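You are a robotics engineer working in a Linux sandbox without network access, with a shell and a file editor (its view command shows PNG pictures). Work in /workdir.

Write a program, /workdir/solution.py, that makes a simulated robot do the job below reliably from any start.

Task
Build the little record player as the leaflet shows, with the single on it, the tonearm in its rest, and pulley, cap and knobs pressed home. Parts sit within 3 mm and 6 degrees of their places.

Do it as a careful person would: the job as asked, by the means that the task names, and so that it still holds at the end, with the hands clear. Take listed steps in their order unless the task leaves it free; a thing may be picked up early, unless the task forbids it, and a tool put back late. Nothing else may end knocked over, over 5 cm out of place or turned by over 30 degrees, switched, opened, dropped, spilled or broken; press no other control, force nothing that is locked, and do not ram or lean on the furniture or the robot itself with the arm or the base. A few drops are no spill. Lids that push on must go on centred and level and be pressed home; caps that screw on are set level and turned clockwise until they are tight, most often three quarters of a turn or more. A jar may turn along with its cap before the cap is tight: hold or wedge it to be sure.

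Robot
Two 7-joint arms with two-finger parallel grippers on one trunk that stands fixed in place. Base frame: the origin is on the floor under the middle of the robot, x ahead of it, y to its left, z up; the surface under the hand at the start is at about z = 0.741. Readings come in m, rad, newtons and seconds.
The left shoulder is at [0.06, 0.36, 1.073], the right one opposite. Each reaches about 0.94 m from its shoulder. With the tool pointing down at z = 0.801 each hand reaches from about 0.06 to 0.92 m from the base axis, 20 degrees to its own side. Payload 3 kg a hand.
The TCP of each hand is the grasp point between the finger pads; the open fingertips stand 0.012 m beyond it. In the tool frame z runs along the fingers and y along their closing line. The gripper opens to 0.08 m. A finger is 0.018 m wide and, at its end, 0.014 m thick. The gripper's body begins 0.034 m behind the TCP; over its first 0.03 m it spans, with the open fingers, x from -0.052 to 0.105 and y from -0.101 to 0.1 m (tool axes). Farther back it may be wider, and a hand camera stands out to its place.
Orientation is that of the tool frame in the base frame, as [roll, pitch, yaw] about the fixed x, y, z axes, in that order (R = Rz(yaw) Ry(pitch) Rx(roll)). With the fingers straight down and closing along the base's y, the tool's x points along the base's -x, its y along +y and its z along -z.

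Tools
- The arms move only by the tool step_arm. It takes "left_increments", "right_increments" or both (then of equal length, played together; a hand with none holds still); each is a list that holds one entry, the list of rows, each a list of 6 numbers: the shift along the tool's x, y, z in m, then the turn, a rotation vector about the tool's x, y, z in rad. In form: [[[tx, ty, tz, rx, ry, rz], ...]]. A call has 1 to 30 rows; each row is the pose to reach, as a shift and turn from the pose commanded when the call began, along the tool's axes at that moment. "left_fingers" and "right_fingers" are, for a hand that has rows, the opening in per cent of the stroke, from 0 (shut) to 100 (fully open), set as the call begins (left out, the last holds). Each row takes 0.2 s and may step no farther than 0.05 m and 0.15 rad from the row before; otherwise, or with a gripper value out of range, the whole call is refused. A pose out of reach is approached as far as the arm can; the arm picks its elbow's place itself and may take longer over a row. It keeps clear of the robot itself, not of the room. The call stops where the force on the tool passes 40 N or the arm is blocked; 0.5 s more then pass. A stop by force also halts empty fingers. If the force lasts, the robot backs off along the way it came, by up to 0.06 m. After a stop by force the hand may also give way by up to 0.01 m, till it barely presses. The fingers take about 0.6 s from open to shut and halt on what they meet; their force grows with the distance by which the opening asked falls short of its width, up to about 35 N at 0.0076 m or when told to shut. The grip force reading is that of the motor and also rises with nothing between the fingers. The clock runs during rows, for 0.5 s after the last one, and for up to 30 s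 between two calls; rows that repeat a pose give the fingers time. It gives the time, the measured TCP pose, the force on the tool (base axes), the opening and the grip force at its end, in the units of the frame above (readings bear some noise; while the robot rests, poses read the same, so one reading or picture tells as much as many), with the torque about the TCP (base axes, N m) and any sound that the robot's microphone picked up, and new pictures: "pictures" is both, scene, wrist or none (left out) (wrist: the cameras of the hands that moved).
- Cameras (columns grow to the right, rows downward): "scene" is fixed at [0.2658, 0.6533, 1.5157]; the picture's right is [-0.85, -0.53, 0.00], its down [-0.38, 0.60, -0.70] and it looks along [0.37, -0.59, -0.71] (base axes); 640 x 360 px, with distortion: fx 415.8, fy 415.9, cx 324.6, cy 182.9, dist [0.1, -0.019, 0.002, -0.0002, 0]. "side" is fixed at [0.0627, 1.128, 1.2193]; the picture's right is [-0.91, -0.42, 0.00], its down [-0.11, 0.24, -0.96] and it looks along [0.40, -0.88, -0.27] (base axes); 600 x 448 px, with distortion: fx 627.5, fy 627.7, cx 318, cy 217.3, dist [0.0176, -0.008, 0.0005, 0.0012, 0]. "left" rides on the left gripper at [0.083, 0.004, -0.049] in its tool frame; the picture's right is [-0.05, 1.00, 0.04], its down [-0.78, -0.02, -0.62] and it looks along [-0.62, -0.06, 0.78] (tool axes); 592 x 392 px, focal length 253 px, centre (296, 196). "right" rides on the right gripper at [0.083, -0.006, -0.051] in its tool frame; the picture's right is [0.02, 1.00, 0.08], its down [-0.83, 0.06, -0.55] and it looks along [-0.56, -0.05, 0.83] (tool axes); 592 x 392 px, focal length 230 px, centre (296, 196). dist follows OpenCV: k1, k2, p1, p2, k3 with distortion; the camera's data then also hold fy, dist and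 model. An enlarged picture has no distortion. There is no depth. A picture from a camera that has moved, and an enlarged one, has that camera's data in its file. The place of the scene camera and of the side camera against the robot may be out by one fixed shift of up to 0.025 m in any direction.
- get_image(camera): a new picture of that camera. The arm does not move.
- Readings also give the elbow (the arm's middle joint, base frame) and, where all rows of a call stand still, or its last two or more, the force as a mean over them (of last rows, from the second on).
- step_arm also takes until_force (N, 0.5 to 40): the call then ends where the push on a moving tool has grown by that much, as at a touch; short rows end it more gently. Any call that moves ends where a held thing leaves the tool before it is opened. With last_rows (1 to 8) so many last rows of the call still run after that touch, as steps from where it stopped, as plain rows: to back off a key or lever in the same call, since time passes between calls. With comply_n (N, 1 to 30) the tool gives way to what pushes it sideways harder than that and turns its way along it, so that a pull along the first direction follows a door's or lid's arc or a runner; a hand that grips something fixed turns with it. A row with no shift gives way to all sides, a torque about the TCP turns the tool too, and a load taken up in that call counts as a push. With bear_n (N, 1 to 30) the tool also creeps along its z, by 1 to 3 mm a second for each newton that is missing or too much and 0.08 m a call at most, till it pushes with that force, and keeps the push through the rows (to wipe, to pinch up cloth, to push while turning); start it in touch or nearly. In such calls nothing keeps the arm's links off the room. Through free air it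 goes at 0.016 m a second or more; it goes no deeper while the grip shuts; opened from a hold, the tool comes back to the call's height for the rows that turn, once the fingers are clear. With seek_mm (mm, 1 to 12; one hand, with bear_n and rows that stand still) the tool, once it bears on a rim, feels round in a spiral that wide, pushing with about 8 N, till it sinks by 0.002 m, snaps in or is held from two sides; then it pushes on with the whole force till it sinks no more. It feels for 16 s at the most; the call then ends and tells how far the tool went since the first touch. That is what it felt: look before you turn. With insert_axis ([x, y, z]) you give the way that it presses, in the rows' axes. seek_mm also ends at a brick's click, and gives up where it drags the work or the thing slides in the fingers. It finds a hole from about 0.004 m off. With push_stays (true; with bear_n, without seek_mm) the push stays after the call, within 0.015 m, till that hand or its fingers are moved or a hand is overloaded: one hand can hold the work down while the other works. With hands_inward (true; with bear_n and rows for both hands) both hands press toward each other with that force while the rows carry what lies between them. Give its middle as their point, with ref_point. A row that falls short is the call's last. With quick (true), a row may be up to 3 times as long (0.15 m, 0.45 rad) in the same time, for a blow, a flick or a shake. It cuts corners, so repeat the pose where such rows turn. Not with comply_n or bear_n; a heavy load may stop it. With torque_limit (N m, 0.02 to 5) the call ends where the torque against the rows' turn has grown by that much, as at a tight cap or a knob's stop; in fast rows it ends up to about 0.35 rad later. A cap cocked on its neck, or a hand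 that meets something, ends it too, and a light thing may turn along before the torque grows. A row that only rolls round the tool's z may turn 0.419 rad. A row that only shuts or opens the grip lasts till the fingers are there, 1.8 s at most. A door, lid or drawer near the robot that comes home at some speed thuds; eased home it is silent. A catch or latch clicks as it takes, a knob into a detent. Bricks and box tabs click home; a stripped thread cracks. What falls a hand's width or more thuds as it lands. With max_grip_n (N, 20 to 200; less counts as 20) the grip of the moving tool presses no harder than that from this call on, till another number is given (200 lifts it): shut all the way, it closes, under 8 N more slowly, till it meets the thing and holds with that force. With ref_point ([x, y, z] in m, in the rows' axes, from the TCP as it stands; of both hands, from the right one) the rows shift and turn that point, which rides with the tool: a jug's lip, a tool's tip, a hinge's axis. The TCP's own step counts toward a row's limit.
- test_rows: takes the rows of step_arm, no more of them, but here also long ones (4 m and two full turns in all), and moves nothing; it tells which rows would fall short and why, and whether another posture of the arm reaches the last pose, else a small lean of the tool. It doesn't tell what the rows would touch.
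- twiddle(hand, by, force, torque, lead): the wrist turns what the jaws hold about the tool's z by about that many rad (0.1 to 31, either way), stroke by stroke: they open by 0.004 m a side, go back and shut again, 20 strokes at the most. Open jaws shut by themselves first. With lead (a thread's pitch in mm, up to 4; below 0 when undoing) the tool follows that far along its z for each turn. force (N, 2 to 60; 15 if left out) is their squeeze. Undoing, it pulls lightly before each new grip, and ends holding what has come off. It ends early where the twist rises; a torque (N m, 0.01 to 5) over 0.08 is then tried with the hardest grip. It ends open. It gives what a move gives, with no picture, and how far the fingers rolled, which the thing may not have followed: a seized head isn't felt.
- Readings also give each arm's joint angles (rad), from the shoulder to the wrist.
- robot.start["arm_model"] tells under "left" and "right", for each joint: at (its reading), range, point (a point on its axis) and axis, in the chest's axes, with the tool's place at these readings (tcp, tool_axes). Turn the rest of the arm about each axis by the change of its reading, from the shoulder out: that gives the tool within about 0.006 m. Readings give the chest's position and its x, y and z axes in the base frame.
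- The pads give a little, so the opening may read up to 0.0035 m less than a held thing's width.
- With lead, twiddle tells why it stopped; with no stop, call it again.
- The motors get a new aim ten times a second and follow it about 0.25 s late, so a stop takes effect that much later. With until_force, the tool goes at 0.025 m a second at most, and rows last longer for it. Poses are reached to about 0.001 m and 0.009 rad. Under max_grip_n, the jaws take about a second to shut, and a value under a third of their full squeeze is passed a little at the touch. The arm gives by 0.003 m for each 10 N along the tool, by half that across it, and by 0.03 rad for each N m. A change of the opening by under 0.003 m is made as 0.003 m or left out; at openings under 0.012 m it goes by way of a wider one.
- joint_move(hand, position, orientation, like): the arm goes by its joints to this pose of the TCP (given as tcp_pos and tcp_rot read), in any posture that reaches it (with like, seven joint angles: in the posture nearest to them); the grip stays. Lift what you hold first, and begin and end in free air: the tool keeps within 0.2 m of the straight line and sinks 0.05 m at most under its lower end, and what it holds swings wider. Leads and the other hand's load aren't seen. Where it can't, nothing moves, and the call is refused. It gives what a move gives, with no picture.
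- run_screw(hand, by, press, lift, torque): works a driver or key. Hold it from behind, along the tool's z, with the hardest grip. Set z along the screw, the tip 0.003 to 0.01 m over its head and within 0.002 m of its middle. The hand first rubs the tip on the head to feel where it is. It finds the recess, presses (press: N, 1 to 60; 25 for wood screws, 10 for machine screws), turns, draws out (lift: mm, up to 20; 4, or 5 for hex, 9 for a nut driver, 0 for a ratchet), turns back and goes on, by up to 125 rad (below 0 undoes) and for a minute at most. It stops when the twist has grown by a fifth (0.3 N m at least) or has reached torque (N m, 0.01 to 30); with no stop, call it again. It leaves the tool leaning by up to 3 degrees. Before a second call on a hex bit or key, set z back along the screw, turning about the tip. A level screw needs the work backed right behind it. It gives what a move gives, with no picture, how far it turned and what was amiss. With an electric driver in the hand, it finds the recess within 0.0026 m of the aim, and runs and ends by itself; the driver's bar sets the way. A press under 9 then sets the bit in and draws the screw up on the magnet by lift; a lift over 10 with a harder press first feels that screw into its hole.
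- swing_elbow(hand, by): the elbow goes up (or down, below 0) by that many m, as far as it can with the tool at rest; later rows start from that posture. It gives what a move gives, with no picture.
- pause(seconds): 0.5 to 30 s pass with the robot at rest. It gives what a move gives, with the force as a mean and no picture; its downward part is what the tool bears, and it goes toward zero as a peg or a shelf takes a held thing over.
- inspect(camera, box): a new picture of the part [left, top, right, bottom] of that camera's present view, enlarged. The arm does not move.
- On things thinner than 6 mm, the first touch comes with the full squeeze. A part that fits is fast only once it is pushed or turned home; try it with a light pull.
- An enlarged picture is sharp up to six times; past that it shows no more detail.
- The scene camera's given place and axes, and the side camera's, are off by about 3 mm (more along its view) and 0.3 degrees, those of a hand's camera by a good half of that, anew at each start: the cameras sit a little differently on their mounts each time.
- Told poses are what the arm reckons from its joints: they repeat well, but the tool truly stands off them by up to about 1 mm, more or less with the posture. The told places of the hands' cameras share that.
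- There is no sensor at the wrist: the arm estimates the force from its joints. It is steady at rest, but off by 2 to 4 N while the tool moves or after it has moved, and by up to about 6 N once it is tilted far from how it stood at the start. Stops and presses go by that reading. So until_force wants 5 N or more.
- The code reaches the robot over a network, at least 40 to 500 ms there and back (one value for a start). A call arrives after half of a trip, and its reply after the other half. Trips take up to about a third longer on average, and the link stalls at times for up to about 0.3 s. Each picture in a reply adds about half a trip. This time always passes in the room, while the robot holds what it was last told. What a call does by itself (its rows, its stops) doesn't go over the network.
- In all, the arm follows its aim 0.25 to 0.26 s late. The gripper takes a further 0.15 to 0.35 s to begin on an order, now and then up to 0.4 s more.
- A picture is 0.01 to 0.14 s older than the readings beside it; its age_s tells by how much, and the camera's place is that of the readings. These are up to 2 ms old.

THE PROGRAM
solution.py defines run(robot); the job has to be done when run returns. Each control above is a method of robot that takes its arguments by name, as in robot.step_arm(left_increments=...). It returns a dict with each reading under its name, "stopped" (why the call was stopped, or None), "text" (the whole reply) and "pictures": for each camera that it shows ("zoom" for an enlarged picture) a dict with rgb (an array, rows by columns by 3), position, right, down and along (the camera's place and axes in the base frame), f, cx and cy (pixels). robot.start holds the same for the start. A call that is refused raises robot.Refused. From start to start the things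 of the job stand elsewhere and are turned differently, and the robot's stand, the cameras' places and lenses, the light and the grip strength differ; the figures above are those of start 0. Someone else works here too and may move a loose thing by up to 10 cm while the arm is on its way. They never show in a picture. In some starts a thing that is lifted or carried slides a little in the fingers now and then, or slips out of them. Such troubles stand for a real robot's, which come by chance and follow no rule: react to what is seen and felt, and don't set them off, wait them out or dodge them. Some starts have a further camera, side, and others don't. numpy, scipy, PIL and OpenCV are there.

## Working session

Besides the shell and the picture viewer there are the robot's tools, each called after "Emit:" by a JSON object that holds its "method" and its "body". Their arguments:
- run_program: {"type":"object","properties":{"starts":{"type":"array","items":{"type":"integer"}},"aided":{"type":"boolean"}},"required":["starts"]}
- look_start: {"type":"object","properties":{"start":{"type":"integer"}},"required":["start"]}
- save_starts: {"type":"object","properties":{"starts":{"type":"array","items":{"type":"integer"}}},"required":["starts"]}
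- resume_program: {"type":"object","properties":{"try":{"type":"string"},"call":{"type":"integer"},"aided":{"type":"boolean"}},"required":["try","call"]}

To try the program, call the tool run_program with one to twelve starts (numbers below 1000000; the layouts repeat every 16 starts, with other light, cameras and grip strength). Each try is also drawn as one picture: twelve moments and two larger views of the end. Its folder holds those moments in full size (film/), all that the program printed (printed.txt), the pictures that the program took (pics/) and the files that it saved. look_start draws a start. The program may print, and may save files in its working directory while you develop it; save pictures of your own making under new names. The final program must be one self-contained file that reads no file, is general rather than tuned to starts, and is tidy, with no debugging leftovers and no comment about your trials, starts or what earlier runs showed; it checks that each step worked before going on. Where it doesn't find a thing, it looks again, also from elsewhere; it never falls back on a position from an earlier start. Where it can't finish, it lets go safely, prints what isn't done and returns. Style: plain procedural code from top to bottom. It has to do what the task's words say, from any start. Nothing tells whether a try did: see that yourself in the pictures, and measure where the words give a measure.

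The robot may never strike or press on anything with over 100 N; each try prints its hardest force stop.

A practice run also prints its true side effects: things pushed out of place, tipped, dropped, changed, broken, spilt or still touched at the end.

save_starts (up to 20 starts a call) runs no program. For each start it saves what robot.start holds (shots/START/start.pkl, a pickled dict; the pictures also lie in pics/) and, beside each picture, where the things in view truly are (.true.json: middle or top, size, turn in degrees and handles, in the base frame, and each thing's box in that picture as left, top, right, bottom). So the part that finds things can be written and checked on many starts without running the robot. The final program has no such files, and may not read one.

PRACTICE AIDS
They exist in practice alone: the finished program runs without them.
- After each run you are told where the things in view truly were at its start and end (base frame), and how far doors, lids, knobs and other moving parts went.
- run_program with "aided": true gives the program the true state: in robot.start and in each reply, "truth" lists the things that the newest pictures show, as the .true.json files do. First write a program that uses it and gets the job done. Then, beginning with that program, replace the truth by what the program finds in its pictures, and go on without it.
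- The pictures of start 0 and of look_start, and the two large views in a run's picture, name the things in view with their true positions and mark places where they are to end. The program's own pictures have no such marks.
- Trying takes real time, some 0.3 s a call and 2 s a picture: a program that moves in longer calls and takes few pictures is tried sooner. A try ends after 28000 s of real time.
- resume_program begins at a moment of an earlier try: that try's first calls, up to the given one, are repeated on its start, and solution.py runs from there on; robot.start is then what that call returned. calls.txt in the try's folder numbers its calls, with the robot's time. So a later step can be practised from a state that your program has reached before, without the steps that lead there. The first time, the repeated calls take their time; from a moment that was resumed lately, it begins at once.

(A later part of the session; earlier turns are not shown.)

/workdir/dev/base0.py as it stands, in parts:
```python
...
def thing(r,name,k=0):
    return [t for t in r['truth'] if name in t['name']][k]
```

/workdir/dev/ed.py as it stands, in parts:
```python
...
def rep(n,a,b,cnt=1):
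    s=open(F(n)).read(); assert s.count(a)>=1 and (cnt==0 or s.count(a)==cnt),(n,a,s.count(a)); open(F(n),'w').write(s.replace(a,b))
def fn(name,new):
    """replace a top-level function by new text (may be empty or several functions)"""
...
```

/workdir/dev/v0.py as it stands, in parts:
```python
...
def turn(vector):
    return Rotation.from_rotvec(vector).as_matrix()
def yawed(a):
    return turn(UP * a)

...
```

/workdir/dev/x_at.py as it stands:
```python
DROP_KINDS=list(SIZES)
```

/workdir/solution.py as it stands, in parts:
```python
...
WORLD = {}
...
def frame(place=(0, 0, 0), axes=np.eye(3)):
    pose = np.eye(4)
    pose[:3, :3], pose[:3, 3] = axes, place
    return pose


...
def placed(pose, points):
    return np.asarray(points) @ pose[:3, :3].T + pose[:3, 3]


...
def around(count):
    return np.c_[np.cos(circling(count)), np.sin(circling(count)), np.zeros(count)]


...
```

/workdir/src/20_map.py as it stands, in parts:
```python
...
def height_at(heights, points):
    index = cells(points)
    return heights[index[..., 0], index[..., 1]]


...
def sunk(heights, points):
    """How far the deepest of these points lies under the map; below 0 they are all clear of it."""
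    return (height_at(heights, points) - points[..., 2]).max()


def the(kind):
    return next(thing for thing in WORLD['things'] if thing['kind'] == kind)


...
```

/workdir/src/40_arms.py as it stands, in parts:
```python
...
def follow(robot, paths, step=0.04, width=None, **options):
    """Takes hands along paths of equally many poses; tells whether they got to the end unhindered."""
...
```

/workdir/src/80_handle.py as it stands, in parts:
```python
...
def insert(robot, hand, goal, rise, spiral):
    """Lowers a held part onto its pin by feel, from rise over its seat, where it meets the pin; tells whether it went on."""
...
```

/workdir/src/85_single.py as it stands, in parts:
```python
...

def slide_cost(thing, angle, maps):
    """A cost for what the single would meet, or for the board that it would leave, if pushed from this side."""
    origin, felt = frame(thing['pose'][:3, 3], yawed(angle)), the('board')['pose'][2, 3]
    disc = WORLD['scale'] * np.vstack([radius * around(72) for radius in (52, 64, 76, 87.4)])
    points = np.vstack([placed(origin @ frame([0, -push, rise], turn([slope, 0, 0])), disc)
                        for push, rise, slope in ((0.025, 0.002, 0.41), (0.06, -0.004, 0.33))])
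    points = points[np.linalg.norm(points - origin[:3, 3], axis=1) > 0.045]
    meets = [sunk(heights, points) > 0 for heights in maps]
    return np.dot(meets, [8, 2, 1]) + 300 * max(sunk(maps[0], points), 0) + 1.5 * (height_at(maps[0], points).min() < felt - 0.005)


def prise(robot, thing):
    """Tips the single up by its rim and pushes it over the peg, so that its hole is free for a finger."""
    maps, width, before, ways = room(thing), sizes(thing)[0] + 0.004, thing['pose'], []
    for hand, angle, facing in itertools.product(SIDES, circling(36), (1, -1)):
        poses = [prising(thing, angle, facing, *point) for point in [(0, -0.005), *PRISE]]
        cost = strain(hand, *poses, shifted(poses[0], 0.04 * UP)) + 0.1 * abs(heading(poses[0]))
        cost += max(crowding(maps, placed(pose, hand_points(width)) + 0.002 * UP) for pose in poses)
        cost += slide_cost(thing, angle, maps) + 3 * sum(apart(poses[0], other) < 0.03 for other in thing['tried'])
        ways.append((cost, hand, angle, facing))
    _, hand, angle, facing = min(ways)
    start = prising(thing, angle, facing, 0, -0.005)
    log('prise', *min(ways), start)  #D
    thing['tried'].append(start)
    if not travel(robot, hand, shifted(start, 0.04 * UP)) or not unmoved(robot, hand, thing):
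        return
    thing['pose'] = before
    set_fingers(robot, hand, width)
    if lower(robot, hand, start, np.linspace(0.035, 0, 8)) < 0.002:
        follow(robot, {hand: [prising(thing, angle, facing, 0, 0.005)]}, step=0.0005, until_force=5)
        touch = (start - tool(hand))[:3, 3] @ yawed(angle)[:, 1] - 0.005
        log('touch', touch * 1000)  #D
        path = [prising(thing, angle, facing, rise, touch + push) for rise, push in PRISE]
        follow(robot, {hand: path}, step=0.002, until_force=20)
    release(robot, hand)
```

```bash
cd /workdir && ls dev runs | head -120; cat dev/hooks.py dev/res.py dev/x_single.py dev/x_drop.py dev/build.py dev/ed.py
```

```text
dev:
ba0.py
base0.py
build.py
data.py
ed.py
ev.py
hooks.py
lg.sh
m0.py
meas1.py
meas2.py
meas3.py
met.py
mont.py
off.py
pads.py
par.sh
rep.py
res.py
short.py
t_ag.py
t_arm.py
t_big.py
t_blob.py
t_cal.py
t_cap.py
t_choose.py
t_col.py
t_id.py
t_map.py
t_patch.py
t_pins.py
t_plan.py
t_prise.py
t_small.py
tr.sh
v0.py
x_at.py
x_drop.py
x_err.py
x_hold.py
x_prise.py
x_single.py

runs:
002_start0
003_start0
005_start0
006_start106
006_start98
006_start99
007_start100
007_start101
007_start102
007_start103
007_start104
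007_start105
007_start107
007_start108
007_start109
007_start110
007_start111
007_start97
008_start0
008_start5
009_start4
010_start0
011_start1
011_start11
011_start2
011_start3
011_start4
011_start6
012_start0
012_start10
012_start11
012_start13
012_start14
012_start15
012_start2
012_start3
012_start5
012_start7
012_start8
012_start9
014_start12
014_start16
014_start19
014_start21
014_start23
014_start25
014_start26
014_start27
014_start29
014_start30
014_start31
015_start29
016_start29
017_start29
018_start17
018_start18
018_start19
018_start20
018_start21
018_start22
018_start24
018_start28
018_start31
018_start45
019_start19
019_start28
020_start32
020_start33
020_start34
020_start36
020_start38
020_start39
021_start34

import time, traceback, pickle
DEV = {'log': None, 'truth': {}, 'n': 0, 'calls': 0, 't0': time.time(), 'pics': 0, 'fresh': []}
DNAMES={'record player plinth':'plinth','idler wheel':'idler','white bearing ring':'ring','spoked platter':'platter','yellow single adaptor':'adaptor','vinyl single':'single','arm pillar':'pillar','red arm rest':'rest','tonearm':'tonearm','brass counterweight':'weight','motor pulley':'pulley','steel pivot cap':'cap','cream knob':'knob'}
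def dev_fmt(x):
    if isinstance(x, np.ndarray) and x.shape == (4, 4):
        t = np.degrees(tilt(x)); return '<%.1f %.1f %.1f y%.0f t%.1f>' % (*(x[:3, 3] * 1000), np.degrees(heading(x)), t)
    if isinstance(x, np.ndarray): return '[' + ' '.join('%.3g' % round(v, 2) for v in x.ravel()) + ']'
    if isinstance(x, (float, np.floating)): return '%.3g' % round(x, 4)
    return str(x)
def log(*a):
    if DEV['log'] is None: DEV['log'] = open('log.txt', 'w')
    print('#%d t%.0f' % (DEV['calls'], WORLD.get('now', {}).get('clock', 0)), *map(dev_fmt, a), file=DEV['log'], flush=True)
def dev_reply(paths):
    r = WORLD['now']
    ex = [l for l in r['text'].split('\n') if l.strip() and not l.startswith(('left_', 'right_', 'chest', 'clock', 'truth')) and 'joints allow' not in l]
    for h in paths:
        log('   mv', h[0], tool(h), 'err', (tool(h) - paths[h][-1])[:3, 3] * 1000, 'F', np.array(r[h + '_wrist_force']), 'w%.1f g%.0f' % (opening(h) * 1000, r[h + '_finger_force']), *[e[:330] for e in ex], 'q', ' '.join('%.1f' % a for a in r[h + '_joint angles']))
def dev_error(kind, pose):
    c = [t for t in DEV['fresh'] if DNAMES.get(t['name']) == kind and 'size' in t]
    if not c: return ''
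    p = placed(pose, np.array([5, -56.2, 3]) * WORLD['scale']) if kind == 'tonearm' else pose[:3, 3]
    t = min(c, key=lambda t: np.linalg.norm(p - t['centre']))
    return 'TRUEERR ' + dev_fmt(((p - t['centre']) * 1000).round(1)) + ' tilt %s' % t['tilt']
def dev_draw(tag, views, items, heights):
    ims = []
    for v in views:
        im = v['rgb'][..., ::-1].copy()
        for k, p in items:
            _, sp, n, _ = drawn(v, k, p, heights)
            if len(sp) < 2: continue
            g = (sample(v['edges'], sp) * np.c_[n[:, 0] ** 2 - n[:, 1] ** 2, 2 * n[:, 0] * n[:, 1]]).sum(1)
            for a, b in zip(sp, g): cv2.circle(im, tuple(int(x) for x in a * 16), 12, (0, 255, 0) if b > 0.4 else (0, 0, 255), -1, cv2.LINE_AA, 4)
        ims.append(im)
    DEV['n'] += 1
    for i, im in enumerate(ims): cv2.imwrite('o%03d_%03d_%s_%s%d.jpg' % (DEV['calls'], DEV['n'], tag, items[0][0], i), im)
    with open('views.pkl', 'ab') as f:
        pickle.dump({'call': DEV['calls'], 'tag': tag, 'items': items, 'scale': WORLD['scale'], 'table': WORLD['table'], 'things': WORLD['things'], 'camera': WORLD['camera'], 'shoulder': WORLD['shoulder'], 'tools': {h: tool(h) for h in SIDES},
                     'views': [{**v, 'edges': None, 'blurs': {}, 'rgb': cv2.imencode('.jpg', v['rgb'], [1, 96])[1], 'open': cv2.imencode('.png', v['open'])[1]} for v in views]}, f)
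class DevRobot:
    def __init__(self, robot): self.r = robot; self.start = robot.start; self.Refused = robot.Refused
    def __getattr__(self, name):
        def call(**kw):
            r = getattr(self.r, name)(**kw); DEV['calls'] += 1; DEV['pics'] += name == 'inspect'
            if r.get('truth') is not None: DEV['fresh'] = r['truth']
            return r
        return call
def dev_wrap(robot):
    return DevRobot(robot)
def dev_judge(robot):
    T = {}
    for cam in ('scene', 'left', 'right'):
        for t in robot.get_image(camera=cam).get('truth') or []:
            if t['name'] in DNAMES and 'size' in t: T[(t['name'], *np.round(t['centre'], 2))] = t
    if not T: return
    pl = [t for t in T.values() if DNAMES[t['name']] == 'plinth'][0]; sc = WORLD['scale']; out = []
    base = frame([*pl['centre'][:2], pl['foot_top_z'][0] + 46 * sc], yawed(np.radians(pl['yaw'])))
    for kind, seat in STEPS:
        c = [t for t in T.values() if DNAMES[t['name']] == kind]
        if not c: continue
        want = (np.array(seat) + ([5, -56.2, 3.5] if kind == 'tonearm' else 0)) * sc
        t = min(c, key=lambda t: np.linalg.norm(placed(base, want) - t['centre']))
        e = (placed(np.linalg.inv(base), t['centre']) - want) * 1000; dy = (t['yaw'] - pl['yaw'] + 90) % 180 - 90 if kind in ('rest', 'tonearm') else 0
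        if np.abs(e).max() > 1.9 or 2 < t['tilt'] < 178 or abs(dy) > 2: out.append(f"{kind} {dev_fmt(e.round(1))} t{t['tilt']} y{dy}")
    print('JUDGE', '; '.join(out) or 'all tight'); log('JUDGE', '; '.join(out) or 'all tight')
def dev_end(robot):
    if DEV['fresh']: dev_judge(robot)
    print('calls', DEV['calls'], 'pics', DEV['pics'], 'real %.0f cpu %.0f' % (time.time() - DEV['t0'], time.process_time()))

def dev_restore(robot, run, call):
    recs = []
    with open(f'/workdir/runs/{run}/views.pkl', 'rb') as f:
        while True:
            try: r = pickle.load(f)
            except EOFError: break
            if r['call'] <= call: last = r
    WORLD.clear(); WORLD.update({k: last[k] for k in ('scale', 'table', 'things', 'camera', 'shoulder')})
    WORLD.update(misses=[], blanks=[], held=None, snapped=False, calm=dict.fromkeys(SIDES, 0), now=robot.pause(seconds=0.5))
    WORLD['aim'] = {h: tool(h) for h in SIDES}
    robot.start = {**robot.start, 'left_joint angles': [0.124, 0.175, 0.089, 1.808, -0.017, 1.162, 0.222], 'right_joint angles': [0.086, 0.007, 0.073, 2.089, 0.0, 1.044, 0.161]}

def run(robot):
    robot = dev_wrap(robot); dev_restore(robot, *RESUME)
    th = the('single'); th.update(seat=dict(STEPS)['single'], tried=[])
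    th['mounted'] = mount(robot, th); print('mounted', th['mounted'])
    dev_end(robot)

# stress test: every part is let fall once on its way
_travel, _mount = travel, mount
DROP = {'rng': None, 'done': set()}
def travel(robot, hand, goal, alone=True):
    th = WORLD['held']
    if th and id(th) not in DROP['done'] and hand == th['hand'] and th['kind'] in DROP_KINDS:
        DROP['done'].add(id(th))
        if DROP['rng'] is None: DROP['rng'] = np.random.default_rng(int(1e7 * abs(robot.start['left_tcp_pos'][0])))
        way = route(hand, goal); k = DROP['rng'].integers(1, len(way) + 1)
        follow(robot, {hand: way[:k]})
        follow(robot, {hand: [aim(hand)] * 2}, width=opening(hand) + 0.006)
        follow(robot, {hand: [aim(hand)] * 2}, width=0)
        WORLD['now'] = robot.pause(seconds=2)
        log('DROPPED', th['kind'], tool(hand))
        return False
    return _travel(robot, hand, goal, alone)
def mount(robot, thing):
    if not _mount(robot, thing):
        print('FAILED', thing['kind'], DEV['calls']); log('FAILED', thing['kind'], thing['pose'])
        return thing['kind'] not in ('ring', 'platter', 'adaptor', 'pillar', 'tonearm', 'rest', 'single')
    return True
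import glob,sys
s=''.join(open(f).read() for f in sorted(glob.glob('/workdir/src/[0-9]*.py')))
if 'final' in sys.argv: s=''.join(l for l in s.splitlines(True) if not l.rstrip().endswith('#D'))
else:
    s+=open('/workdir/dev/hooks.py').read()
    for f in sys.argv[1:]: s+=open(f).read()
compile(s,'solution.py','exec')
open('/workdir/solution.py','w').write(s); print(len(s.splitlines()),'lines')
import re,glob
def F(n): return glob.glob(f'/workdir/src/{n}*.py')[0]
def rep(n,a,b,cnt=1):
    s=open(F(n)).read(); assert s.count(a)>=1 and (cnt==0 or s.count(a)==cnt),(n,a,s.count(a)); open(F(n),'w').write(s.replace(a,b))
def fn(name,new):
    """replace a top-level function by new text (may be empty or several functions)"""
    for f in sorted(glob.glob('/workdir/src/[0-9]*.py')):
        s=open(f).read(); m=re.search(r'^def %s\(.*?(?=\n\n\n|\Z)'%name,s,re.S|re.M)
        if m:
            new=new.strip('\n'); tail=s[m.end():] or '\n'
            s=s[:m.start()]+new+tail if new else s[:m.start()].rstrip('\n')+tail
            open(f,'w').write(s); return
    raise KeyError(name)
```

```bash
cd /workdir && cat > /tmp/e1.py <<'EOF'
import sys; sys.path.insert(0,'/workdir/dev')
from ed import *
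fn('slide_cost', '''
def slid(thing, angle, push=0.06, rise=-0.004, slope=0.33):
    """The single's pose when it has been pushed from this side, by default all the way."""
    return frame(thing['pose'][:3, 3], yawed(angle)) @ frame([0, -push, rise], turn([slope, 0, 0]))


def slide_cost(thing, angle, maps):
    """A cost for what the single would meet, or for the board that it would leave, if pushed from this side."""
    disc = WORLD['scale'] * np.vstack([radius * around(72) for radius in (52, 64, 76, 87.4)])
    points = np.vstack([placed(pose, disc) for pose in (slid(thing, angle, 0.025, 0.002, 0.41), slid(thing, angle))])
    points = points[np.linalg.norm(points - thing['pose'][:3, 3], axis=1) > 0.045]
    meets = [sunk(heights, points) > 0 for heights in maps]
    overhangs = height_at(maps[0], points).min() < the('board')['pose'][2, 3] - 0.005
    return np.dot(meets, [8, 2, 1]) + 300 * max(sunk(maps[0], points), 0) + 1.5 * overhangs
''')
rep('85', """        follow(robot, {hand: path}, step=0.002, until_force=20)
""", """        if follow(robot, {hand: path}, step=0.002, until_force=20):
            thing['pose'] = slid(thing, angle)
""")
EOF
python /tmp/e1.py && echo "RESUME=('014_start29',288)" > dev/x_at.py && python dev/build.py dev/res.py dev/x_at.py dev/x_single.py; cat dev/lg.sh dev/tr.sh; cat dev/mont.py
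```

```text
1688 lines
#!/bin/bash
# lg.sh run from to [width]
awk -v a=$2 -v b=$3 '{n=substr($1,2)+0; if(n>=a&&n<=b)print}' /workdir/runs/$1/log.txt | sed -e 's/ t[0-9]* / /' -e 's/: the force on the tool changed.*//' -e 's/TRUEERR/TE/' -e 's/    mv/mv/' | cut -c1-${4:-200}
#!/bin/bash
# tr.sh run from to : compact trace without moves
/workdir/dev/lg.sh $1 $2 $3 400 | grep -v -E "^#[0-9]+mv" | grep -v -E " (plinth|down to|calib)" | sed -E 's/(identify <[^>]*> [a-z]+[-0-9.]+)( [a-z]+[-0-9.]+)*/\1/; s/identify/id/; s/destination/dest/; s/before grip/pre/; s/([0-9]{3})\.[0-9]/\1/g' | cut -c1-${4:-120}
import sys,cv2,glob,numpy as np
def mont(files,out,cols=3,scale=1.0,flip=True):
    ims=[]
    for f in files:
        im=cv2.imread(f) if isinstance(f,str) else f
        if flip: im=im[::-1,::-1].copy()
        im=cv2.resize(im,(int(592*scale),int(392*scale)),interpolation=cv2.INTER_AREA)
        if isinstance(f,str): cv2.putText(im,f.split('/')[-1][:-4],(3,14),0,0.45,(0,255,255),1)
        ims.append(im)
    while len(ims)%cols: ims.append(np.zeros_like(ims[0]))
    cv2.imwrite(out,np.vstack([np.hstack(ims[i:i+cols]) for i in range(0,len(ims),cols)]))
if __name__=='__main__':
    a=sys.argv
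    mont(a[5:],a[1],int(a[2]),float(a[3]),a[4]=='1')
```

Emit:
{"method": "resume_program", "body": {"try": "014_start29", "call": 288, "aided": true}}

```text
start 29: the program ran to its end; ended at 729 s after 40 calls; force stops 0; side effects: none; picture: runs/022_start29/film.png
truly, at the start (base frame, m): record player plinth middle [0.737, 0.017, 0.802], turned -88.0 degrees; idler wheel middle [0.66, 0.233, 0.757], turned 91.0 degrees; white bearing ring middle [0.556, 0.245, 0.756], turned 47.0 degrees; spoked platter middle [0.775, 0.329, 0.76], turned 79.0 degrees; yellow single adaptor middle [0.551, 0.157, 0.759], turned -16.0 degrees; vinyl single middle [0.75, -0.3, 0.788], turned -109.0 degrees; arm pillar middle [0.656, -0.191, 0.767], turned 89.0 degrees; red arm rest middle [0.531, -0.046, 0.772], turned 34.0 degrees; tonearm middle [0.564, 0.006, 0.776], turned -178.0 degrees; brass counterweight middle [0.65, -0.299, 0.759], turned -75.0 degrees; motor pulley middle [0.643, 0.287, 0.759], turned -138.0 degrees; steel pivot cap middle [0.546, -0.232, 0.76], turned -147.0 degrees; cream knob middle [0.84, -0.242, 0.76], turned -69.0 degrees; cream knob middle [0.69, -0.375, 0.76], turned 71.0 degrees; record player project board middle [0.689, -0.011, 0.768], turned -88.0 degrees
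truly, at the end (base frame, m): record player plinth middle [0.737, 0.017, 0.802], turned -88.0 degrees; idler wheel middle [0.81, -0.012, 0.811], turned 93.0 degrees; spoked platter middle [0.735, 0.057, 0.813], turned 76.0 degrees; yellow single adaptor middle [0.736, 0.057, 0.828], turned -15.0 degrees; vinyl single middle [0.736, 0.057, 0.822], turned -118.0 degrees; arm pillar middle [0.656, -0.191, 0.767], turned 89.0 degrees; red arm rest middle [0.531, -0.046, 0.772], turned 34.0 degrees; tonearm middle [0.564, 0.006, 0.776], turned -178.0 degrees; brass counterweight middle [0.65, -0.299, 0.759], turned -75.0 degrees; motor pulley middle [0.813, -0.034, 0.811], turned 118.0 degrees; steel pivot cap middle [0.546, -0.232, 0.76], turned -147.0 degrees; cream knob middle [0.84, -0.242, 0.76], turned -69.0 degrees; cream knob middle [0.69, -0.375, 0.76], turned 71.0 degrees; record player project board middle [0.689, -0.011, 0.768], turned -88.0 degrees; record player leaflet middle [0.988, 0.128, 0.866], turned -96.0 degrees
mounted True
JUDGE rest [-49.9 -183 -46.1] t0 y-58.0; pillar [99.4 -154 -46.1] t0 y0; tonearm [-106 -183 -62.7] t0 y-90.0; cap [136 -265 -90.5] t0 y0; weight [207 -197 -85.7] t0 y0; knob [383 180 -48.3] t0 y0; knob [210 180 -48.3] t0 y0
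calls 40 pics 11 real 107 cpu 4
```

```bash
cd /workdir && dev/lg.sh 022_start29 0 40 170 | sed 's/ q .*//'
```

```text
#2mv r <772.7 -238.2 934.6 y0 t172.6> err [-0 0.67 0.23] F [-0.6 0.9 3.1] w80.0 g0
#4mv r <772.4 -368.9 934.2 y-0 t172.6> err [-0.3 -0.03 -0.17] F [-0.6 -0.3 0.9] w80.0 g0
#5 identify <751.2 -299.8 789.0 y0 t0.9> sing0.80 sing0.80 sing0.80 sing0.80 sing0.80 TE [0.2 0.2 1] tilt 0
#5 == single aside 358 above -34.4 angle 0.871
#5 prise 0 right 3.14 -1 <751.2 -356.6 797.2 y-0 t162.5>
#6mv r <751.2 -356.9 837.6 y-0 t162.6> err [-0 -0.26 0.44] F [2.6 -1.4 0.4] w80.0 g0
#7 before grip 0.736 [-0.41 -0.14 0.24] TE [-0.2 0 1.3] tilt 0
#8mv r <751.2 -356.4 837.4 y-0 t162.4> err [-0 0.31 0.11] F [2.6 -1 0.5] w73.0 g0
#9mv r <750.7 -356.2 796.8 y-0 t162.4> err [-0.5 0.44 -0.36] F [1 -0.7 0] w73.0 g0
#10mv r <751.1 -347.9 796.9 y-0 t162.5> err [-0.1 -1.26 -0.26] F [2.1 -3 -0.3] w73.5 g2
#10 touch 3.74
#11mv r <751.4 -310.9 826.6 y0 t179.9> err [0.2 0.4 0.58] F [2.1 -1 1.5] w73.0 g0
#12mv r <751.2 -285.7 813.9 y0 t179.9> err [-0 0.03 -0.12] F [0.6 0.6 2.3] w73.0 g0
#13mv r <751.2 -285.8 814.0 y0 t179.9> err [0 -0.1 0.1] F [0.6 0.5 2.4] w80.0 g0
#14mv r <750.9 -285.5 854.1 y0 t179.9> err [-0.34 0.23 0.19] F [0.1 0.9 2.3] w80.0 g0
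#15mv r <771.8 -308.7 930.3 y-0 t172.7> err [-0.97 0.08 0.14] F [0.8 -0.2 1.5] w80.0 g0
#17mv r <772.5 -178.2 930.9 y-0 t172.7> err [-0.27 0.58 0.74] F [-0.8 0.3 2.5] w80.0 g0
#18 identify <755.4 -230.0 779.1 y-179 t16.7> sing0.84 sing0.84 sing0.83 sing0.83 sing0.67 TE [0.4 1 1.1] tilt 17
#18 == single aside 288 above -44.3 angle 16.7
#18 grip single 3.18 right <756.4 -280.5 795.3 y1 t163.3> 0.0782
#19mv r <756.5 -271.6 825.4 y1 t163.5> err [0.29 0.05 0.42] F [0.7 1.7 1.4] w80.0 g0
#20 before grip 0.878 [-0.48 0.4 0.09] TE [-0.1 1.4 1.2] tilt 17
#21mv r <756.5 -271.5 825.5 y1 t163.5> err [0.25 0.14 0.45] F [0.5 1.6 1.4] w80.0 g0
#22mv r <756.2 -279.8 794.8 y1 t163.5> err [0.29 0.33 -0.57] F [0.2 3.2 3] w80.0 g0
#23mv r <756.3 -279.8 794.9 y1 t163.5> err [0.35 0.28 -0.39] F [0.3 3.3 2.9] w68.6 g24
#24mv r <755.8 -280.6 820.7 y1 t163.5> err [-0.2 -0.56 0.47] F [0.8 3.3 1.4] w68.6 g24
#25 held [0.87] change [0.25 -0.3 0.07] [-0.11 -0.11 0] TE [0.1 1.3 2] tilt 17
#25 destination 0.403 <724.8 6.3 850.6 y-13 t178.7> True
#26mv r <724.7 6.8 880.5 y-12 t178.7> err [-0.07 0.48 0.24] F [0.9 -1.4 0.8] w68.6 g25
#27 held [0.85] change [-0.16 -0.5 0.38] [0.04 -0.16 -0] TE [0.2 0.5 1.5] tilt 0
#27 destination 0.276 <724.7 6.8 850.6 y-13 t178.9> True
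#28 plinth 0.744 [0.57 0.56 -0.08] -0.0882
#29mv r <723.9 7.1 869.2 y-12 t178.7> err [-0.99 0.09 -0.02] F [-0.4 -0.5 2.1] w68.6 g24
#30mv r <724.2 7.1 850.8 y-12 t178.7> err [-0.69 0.09 0.22] F [-1.4 0.4 1.8] w68.6 g24
#30 down to [-0.69 0.09 0.22]
#31mv r <724.2 7.1 850.8 y-12 t178.7> err [0 -0 0] F [-1.5 0.2 2.5] w77.5 g0
#32mv r <723.4 7.1 891.2 y-12 t178.7> err [-0.36 -0.06 0.4] F [-1.6 1 1.8] w77.5 g0
#33mv r <427.4 -561.0 1093.9 y-29 t179.9> err [-1.08 0.36 1] F [-1 0.5 2.4] w77.5 g0
#34mv l <706.8 126.4 993.2 y0 t173.1> err [0.61 2.34 -1.4] F [0.4 -1.1 0.8] w80.0 g0
#36mv l <706.5 -5.6 993.8 y0 t173.2> err [0.31 0.34 -0.8] F [-1.6 -3.3 1.5] w80.0 g0
#37 identify <736.7 57.6 823.3 y167 t0.3> sing0.94 sing0.94 sing0.94 sing0.94 sing0.94 TE [0.7 0.6 1.3] tilt 0
#37 == single aside 1.09 above -0.0642 angle 0.348
#40 JUDGE rest [-49.9 -183 -46.1] t0 y-58.0; pillar [99.4 -154 -46.1] t0 y0; tonearm [-106 -183 -62.7] t0 y-90.0; cap [136 -265 -90.5] t0 y0; weight [207 -197 -85.7] t0 y
```

```bash
cd /workdir && cat dev/rep.py dev/t_id.py; for s in 32 33 34 36 38 39; do echo "== $s"; cat runs/020_start$s/printed.txt | cut -c1-200; grep -E "DROPPED|FAILED" runs/020_start$s/log.txt | cut -c1-90; done
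```

```text
"""replay helpers for a run folder"""
from off import *
import json,os
def log(*a): pass
def dev_draw(*a): pass
def dev_error(*a): return ''
def records(run):
    out=[]
    with open(f'/workdir/runs/{run}/views.pkl','rb') as f:
        while True:
            try: out.append(pickle.load(f))
            except EOFError: break
    return out
def thaw(v):
    v=dict(v); v['rgb']=cv2.imdecode(v['rgb'],1); v['open']=cv2.imdecode(v['open'],0); v['blurs']={}; v['edges']=edge_field(blurred(v,1.0)); return v
def enter(r):
    WORLD.update({k:r[k] for k in('scale','table','things','camera','shoulder')}); WORLD.update(misses=[],held=None)
    WORLD['now']={}
    for h,p in r['tools'].items():
        WORLD['now'][h+'_tcp_pos']=p[:3,3]; WORLD['now'][h+'_tcp_rot']=Rotation.from_matrix(p[:3,:3]).as_euler('xyz'); WORLD['now'][h+'_gripper_width']=0.08
    return [thaw(v) for v in r['views']]
def fmt(x):
    if isinstance(x, np.ndarray) and x.shape == (4, 4):
        return '<%.1f %.1f %.1f y%.1f t%.1f>' % (*(x[:3, 3] * 1000), np.degrees(heading(x)), np.degrees(tilt(x)))
    if isinstance(x, np.ndarray): return '[' + ' '.join('%.3g' % round(v, 2) for v in x.ravel()) + ']'
    if isinstance(x, (float, np.floating)): return '%.4g' % round(x, 4)
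    return str(x)
def P(*a): print(*map(fmt,a),flush=True)
"""re-run identify on logged pictures whose truth is known"""
from rep import *
import off,re
for n in ('log','dev_draw','dev_error'): setattr(off,n,globals()[n])
rng=np.random.default_rng(0); S={}
for run in sys.argv[2:]:
    L={int(l.split()[0][1:]):l for l in open(f'/workdir/runs/{run}/log.txt') if ' identify ' in l and 'TRUEERR' in l}
    for r in records(run):
        if r['tag']!='id' or r['call'] not in L: continue
        kind,pose=r['items'][0]
        if kind not in sys.argv[1].split(','): continue
        m=re.search(r'TRUEERR \[(.*?)\] tilt (\d+)',L[r['call']]); e=np.array(m[1].split(),float)/1000; tt=int(m[2])
        if np.linalg.norm(e)>0.006: continue
        true=pose[:3,3]-e; views=enter(r)
        th=[t for t in WORLD['things'] if t['kind']==kind and apart(t['pose'],pose)<0.02]
        heights=height_map(*th,the('board'))
        sc,k,p=identify(views,frame(true+rng.normal(0,0.002,3),yawed(rng.uniform(0,6))),[kind] if th else list(COLOURS),heights)
        err=(p[:3,3]-true)*1000; S.setdefault(kind,[]).append(sc)
        if k!=kind or np.hypot(*err[:2])>2 or abs(err[2])>2.6 or abs(np.degrees(tilt(p))-tt)>4 or sc<0.5: P(run,r['call'],kind,'known' if th else 'new','->',k,sc,p,err,tt)
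for k,v in S.items(): P(k,len(v),np.percentile(v,[0,10,50]))
== 32
FAILED ring 399
JUDGE pulley [286 -106 -49.4] t90 y0; idler [-341 -226 -52.1] t0 y0; platter [-228 20 -51.4] t0 y0; adaptor [-157 -154 -66.1] t0 y0; single [295 18 -32.9] t0 y0; rest [304 -184 -53.2] t0 y-30.0; pilla
calls 405 pics 162 real 1262 cpu 208
Not done, these parts are not in their seats: ring, pulley, idler, platter, adaptor, single, rest, pillar, tonearm, cap, weight, knob, knob.
#153 t369 DROPPED ring <624.2 -5.0 862.2 y-30 t179.9>
#399 t992 FAILED ring <623.9 -5.0 833.5 y180 t0.2>
== 33
FAILED platter 414
JUDGE adaptor [-123 -154 -69.5] t0 y0; single [336 18.7 -35] t0 y0; rest [236 -97.5 -45.1] t0 y-70.0; pillar [267 -235 -46.2] t0 y0; tonearm [-108 -185 -62.3] t0 y-86.0; cap [172 -255 -90] t0 y0; weig
calls 420 pics 157 real 922 cpu 127
Not done, these parts are not in their seats: platter, adaptor, single, rest, pillar, tonearm, cap, weight, knob, knob.
#148 t360 DROPPED ring <432.0 461.2 809.6 y0 t179.8>
#189 t436 DROPPED pulley <548.8 221.4 845.3 y-118 t141.0>
#243 t542 DROPPED idler <691.9 108.5 850.6 y-73 t179.6>
#284 t615 DROPPED platter <618.2 176.9 871.0 y-2 t179.4>
#414 t857 FAILED platter <618.1 177.1 845.0 y77 t0.2>
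== 34
FAILED single 557
JUDGE single [253 122 -47.7] t19 y0; rest [57.3 -159 -52] t0 y-84.0; pillar [18.8 -255 -52.4] t0 y0; tonearm [-106 -162 -58] t0 y-80.0; cap [247 21.5 -83.9] t0 y0; weight [31.6 44.7 -79.6] t0 y0; knob
calls 562 pics 178 real 1307 cpu 144
Not done, these parts are not in their seats: single, rest, pillar, tonearm, cap, weight, knob, knob.
#153 t373 DROPPED ring <662.1 69.5 856.0 y-39 t166.7>
#197 t456 DROPPED pulley <620.7 181.1 816.0 y-63 t175.6>
#290 t638 DROPPED idler <566.5 242.7 809.2 y-91 t179.5>
#336 t730 DROPPED platter <692.6 139.9 860.0 y-6 t179.8>
#377 t791 DROPPED adaptor <550.0 150.5 815.6 y-1 t178.9>
#432 t881 DROPPED single <700.0 -248.8 853.3 y-50 t179.4>
#557 t1078 FAILED single <792.5 -209.9 767.4 y3 t19.7>
== 36
FAILED ring 374
JUDGE pulley [-353 -178 -49.9] t90 y0; idler [-6.8 -253 -52.5] t0 y0; platter [-284 3.4 -51.9] t0 y0; adaptor [-144 -162 -66.7] t0 y0; single [320 11.9 -33.5] t0 y0; rest [76.5 -186 -53.7] t0 y40.0; p
calls 380 pics 156 real 1157 cpu 198
Not done, these parts are not in their seats: ring, pulley, idler, platter, adaptor, single, rest, pillar, tonearm, cap, weight, knob, knob.
#145 t383 DROPPED ring <672.6 40.3 874.1 y-1 t179.6>
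#374 t1045 FAILED ring <672.6 40.2 839.6 y179 t0.3>
== 38
FAILED platter 466
JUDGE adaptor [-142 -140 -70.1] t0 y0; single [348 -3.5 -34.6] t0 y0; rest [-46 -189 -55.7] t0 y84.0; pillar [84 -30.4 -45.7] t0 y0; tonearm [-127 -164 -62.1] t0 y85.0; cap [283 -260 -89.8] t0 y0; wei
calls 472 pics 169 real 1131 cpu 137
Not done, these parts are not in their seats: platter, adaptor, single, rest, pillar, tonearm, cap, weight, knob, knob.
#151 t382 DROPPED ring <595.7 56.2 845.5 y87 t178.8>
#194 t472 DROPPED pulley <531.5 60.2 844.4 y66 t156.4>
#271 t637 DROPPED idler <595.3 128.7 822.1 y55 t178.5>
#315 t733 DROPPED platter <607.9 3.1 871.9 y0 t179.6>
#466 t1067 FAILED platter <608.9 3.3 840.4 y40 t0.3>
== 39
FAILED tonearm 703
JUDGE tonearm [-67 -66.9 -31.5] t149 y-10.0; cap [-396 -196 -83.5] t0 y0; weight [117 -178 -79.1] t0 y0; knob [318 63.1 -44.3] t0 y0; knob [157 63.1 -44.3] t0 y0
calls 709 pics 238 real 1794 cpu 219
Not done, these parts are not in their seats: tonearm, cap, weight, knob, knob.
#149 t372 DROPPED ring <549.3 381.1 804.9 y-2 t179.7>
#191 t451 DROPPED pulley <627.2 33.1 847.1 y120 t180.0>
#267 t607 DROPPED idler <680.6 40.4 834.2 y-86 t179.5>
#289 t644 DROPPED platter <678.5 303.4 817.6 y0 t179.9>
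#330 t710 DROPPED adaptor <626.9 116.8 848.3 y-11 t179.8>
#365 t776 DROPPED single <624.7 -73.2 852.8 y-36 t172.8>
#408 t854 DROPPED rest <467.1 -50.0 823.0 y37 t179.9>
#449 t922 DROPPED pillar <674.5 -51.2 873.4 y3 t179.5>
#555 t1157 DROPPED tonearm <577.8 14.0 853.2 y137 t170.5>
#703 t1533 FAILED tonearm <596.4 -2.3 796.5 y-133 t0.2>
```

```bash
cd /workdir && dev/tr.sh 020_start33 284 330 130 | head -14; echo; dev/tr.sh 020_start34 432 560 130 | head -40; echo; dev/tr.sh 020_start38 315 350 | head; echo; dev/tr.sh 020_start39 555 600 | head
```

```text
#284 DROPPED platter <618 176 871 y-2 t179>
#284 LOST <618 176 871 y-2 t179>
#291 id <615 179 823 y78 t11.2> plat0.30 TE [-3.5 2.3 9.2] tilt 0
#295 id <616 172 824 y78 t12.2> plat0.31 TE [-2.3 -5 10.6] tilt 0
#295 SEARCH 1 0 ['platter']
#299 leads platter [0.19]
#299 SEARCH 6 0 ['platter']
#324 leads platter [0.16 0.22 0.19 0.17 0.23 0.24]
#328 id <835 -374 773 y73 t22.6> plat0.07 TE [216 -552 -40.9] tilt 0

#432 DROPPED single <700 -248 853 y-50 t179>
#432 LOST <700 -248 853 y-50 t179>
#439 id <766 -203 783 y-0 t18.3> sing0.30 TE [0.6 1.5 8.5] tilt 18
#443 id <766 -205 775 y2 t18.2> sing0.85 TE [0 -0.2 0.2] tilt 18
#443 == single aside 268 above -38.4 angle 18.2
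#443 grip single 3.76 right <736 -241 790 y-39 t162> 0.0728
#446 pre 0.919 [-0.03 0.57 -0.26] TE [0 0.3 -0.1] tilt 18
#448 BLOCKED
#454 id <767 -204 774 y2 t18.0> sing0.79 TE [0.3 0 0.4] tilt 18
#454 == single aside 268 above -39.2 angle 18
#454 grip single 3.58 right <768 -251 785 y2 t166> 0.0728
#456 pre 0.87 [-0.08 -0.05 -0.05] TE [0.2 -0 0.4] tilt 18
#458 BLOCKED
#464 id <767 -205 774 y3 t18.2> sing0.80 TE [0.6 -0.4 0.8] tilt 18
#464 == single aside 269 above -38.8 angle 18.2
#464 grip single 3.76 right <727 -229 789 y-59 t162> 0.0728
#466 pre 0.917 [0.01 0.18 -0.08] TE [0.6 -0.2 0.7] tilt 18
#468 BLOCKED
#474 id <770 -205 774 y3 t18.6> sing0.79 TE [-0 -0.1 0.4] tilt 19
#474 == single aside 269 above -39.2 angle 18.6
#474 grip single 3.14 right <724 -213 789 y-79 t162> 0.0728
#476 pre 0.939 [-0.08 0.03 -0.15] TE [-0.1 -0.1 0.2] tilt 19
#478 BLOCKED
#484 id <772 -204 773 y5 t18.2> sing0.79 TE [0 0.3 -0.6] tilt 18
#484 == single aside 270 above -40.2 angle 18.2
#484 grip single 3.32 right <751 -247 786 y-25 t164> 0.0728
#486 pre 0.921 [-0.05 0.07 0.12] TE [-0 0.4 -0.5] tilt 18
#488 BLOCKED
#494 id <772 -204 773 y5 t17.7> sing0.81 TE [-0.3 -0.6 0.5] tilt 18
#494 == single aside 270 above -40.1 angle 17.7
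#494 grip single 3.86 right <784 -251 780 y14 t172> 0.0728
#496 pre 0.868 [0.03 0.13 -0.24] TE [-0.2 -0.4 0.3] tilt 18
#501 held [0.85] change [0.04 -0.99 -0.23] [-0.04 0.42 0.01] TE [-0 -0.2 -0.1] tilt 18
#501 dest 2.06 <691 2.6 840 y7 t163> True
#503 LOST <773 -194 871 y13 t173>
#510 id <768 -183 807 y3 t22.8> sing0.13 TE [-20 25.4 39.7] tilt 20
#514 id <762 -181 792 y3 t1.3> sing0.08 TE [-25.7 27.5 24.7] tilt 20
#514 SEARCH 1 0 ['single']
#518 leads single [0.43]
#522 id <788 -208 768 y1 t20.2> sing0.80 TE [0.4 0.3 0.3] tilt 20

#315 DROPPED platter <607 3.1 871 y0 t179>
#315 LOST <607 3.1 871 y0 t179>
#322 id <604 1.5 818 y39 t11.2> plat0.30 TE [-4.9 -1.5 10.2] tilt 0
#327 id <604 -3.4 820 y40 t11.4> plat0.33 TE [-4.6 -6.4 12] tilt 0
#327 SEARCH 1 0 ['platter']
#331 leads platter [0.21]
#331 UNTANGLE right [1.504, 0.62, -1.223, 1.765, 0.639, 1.339, 0.098]
#334 untangled [-0.234, -0.417, -0.244, 2.431, -0.11, 1.117, 0.091] <428 -562 1093 y-29 t179>
#339 id <814 173 736 y103 t20.3> plat0.09 TE [205 170 -71.7] tilt 0
#339 SEARCH 6 0 ['platter']

#555 DROPPED tonearm <577 14.0 853 y137 t170>
#555 LOST <577 14.0 853 y137 t170>
#563 id <630 17.3 795 y-133 t14.5> tone0.14 TE [32.7 -8.3 -4.4] tilt 149
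#568 id <630 18.3 794 y-130 t14.1> tone0.18 TE [30.7 -9.2 -1.2] tilt 149
#568 SEARCH 1 0 ['tonearm']
#573 leads tonearm [0.38]
#578 id <417 -259 757 y178 t14.0> tone0.20 TE [-143 -264 -33] tilt 149
#578 SEARCH 6 0 ['tonearm']
```

```bash
cd /workdir && for r in runs/01[1248]_*; do awk -v r=$r '/ == /{k=$4} /LOST/{print r, k, $0}' $r/log.txt | cut -c6-100; done; ls -d runs/01[1248]_* | wc -l
```

```text
014_start16 ring #148 t394 LOST <621.8 -5.0 857.0 y-30 t179.1>
014_start26 pulley #227 t542 LOST <434.4 222.8 786.4 y141 t134.1>
014_start26 platter #356 t806 LOST <547.1 60.2 827.6 y-0 t179.5>
014_start27 idler #230 t482 LOST <635.7 6.8 854.6 y55 t179.5>
018_start45 single #319 t743 LOST <689.3 30.8 871.0 y-58 t169.4>
018_start45 single #335 t777 LOST <731.7 105.3 877.0 y1 t170.4>
018_start45 tonearm #421 t936 LOST <611.4 -50.1 835.7 y108 t179.9>
018_start45 knob #537 t1174 LOST <794.9 -95.2 887.5 y-29 t179.7>
39
```

```bash
cd /workdir; for r in runs/01[1248]_*; do grep -H "SEARCH 1" $r/log.txt | cut -c6-100; done
```

```text
012_start3/log.txt:#267 t563 SEARCH 1 0 ['adaptor']
012_start8/log.txt:#163 t362 SEARCH 1 0 ['pulley']
014_start16/log.txt:#160 t421 SEARCH 1 0 ['ring']
014_start26/log.txt:#239 t565 SEARCH 1 0 ['pulley']
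014_start27/log.txt:#242 t503 SEARCH 1 0 ['idler']
018_start22/log.txt:#446 t982 SEARCH 1 0 ['weight']
018_start24/log.txt:#176 t473 SEARCH 1 0 ['pulley']
018_start45/log.txt:#432 t958 SEARCH 1 0 ['tonearm']
018_start45/log.txt:#549 t1195 SEARCH 1 0 ['knob']
018_start45/log.txt:#632 t1358 SEARCH 1 0 ['knob']
```

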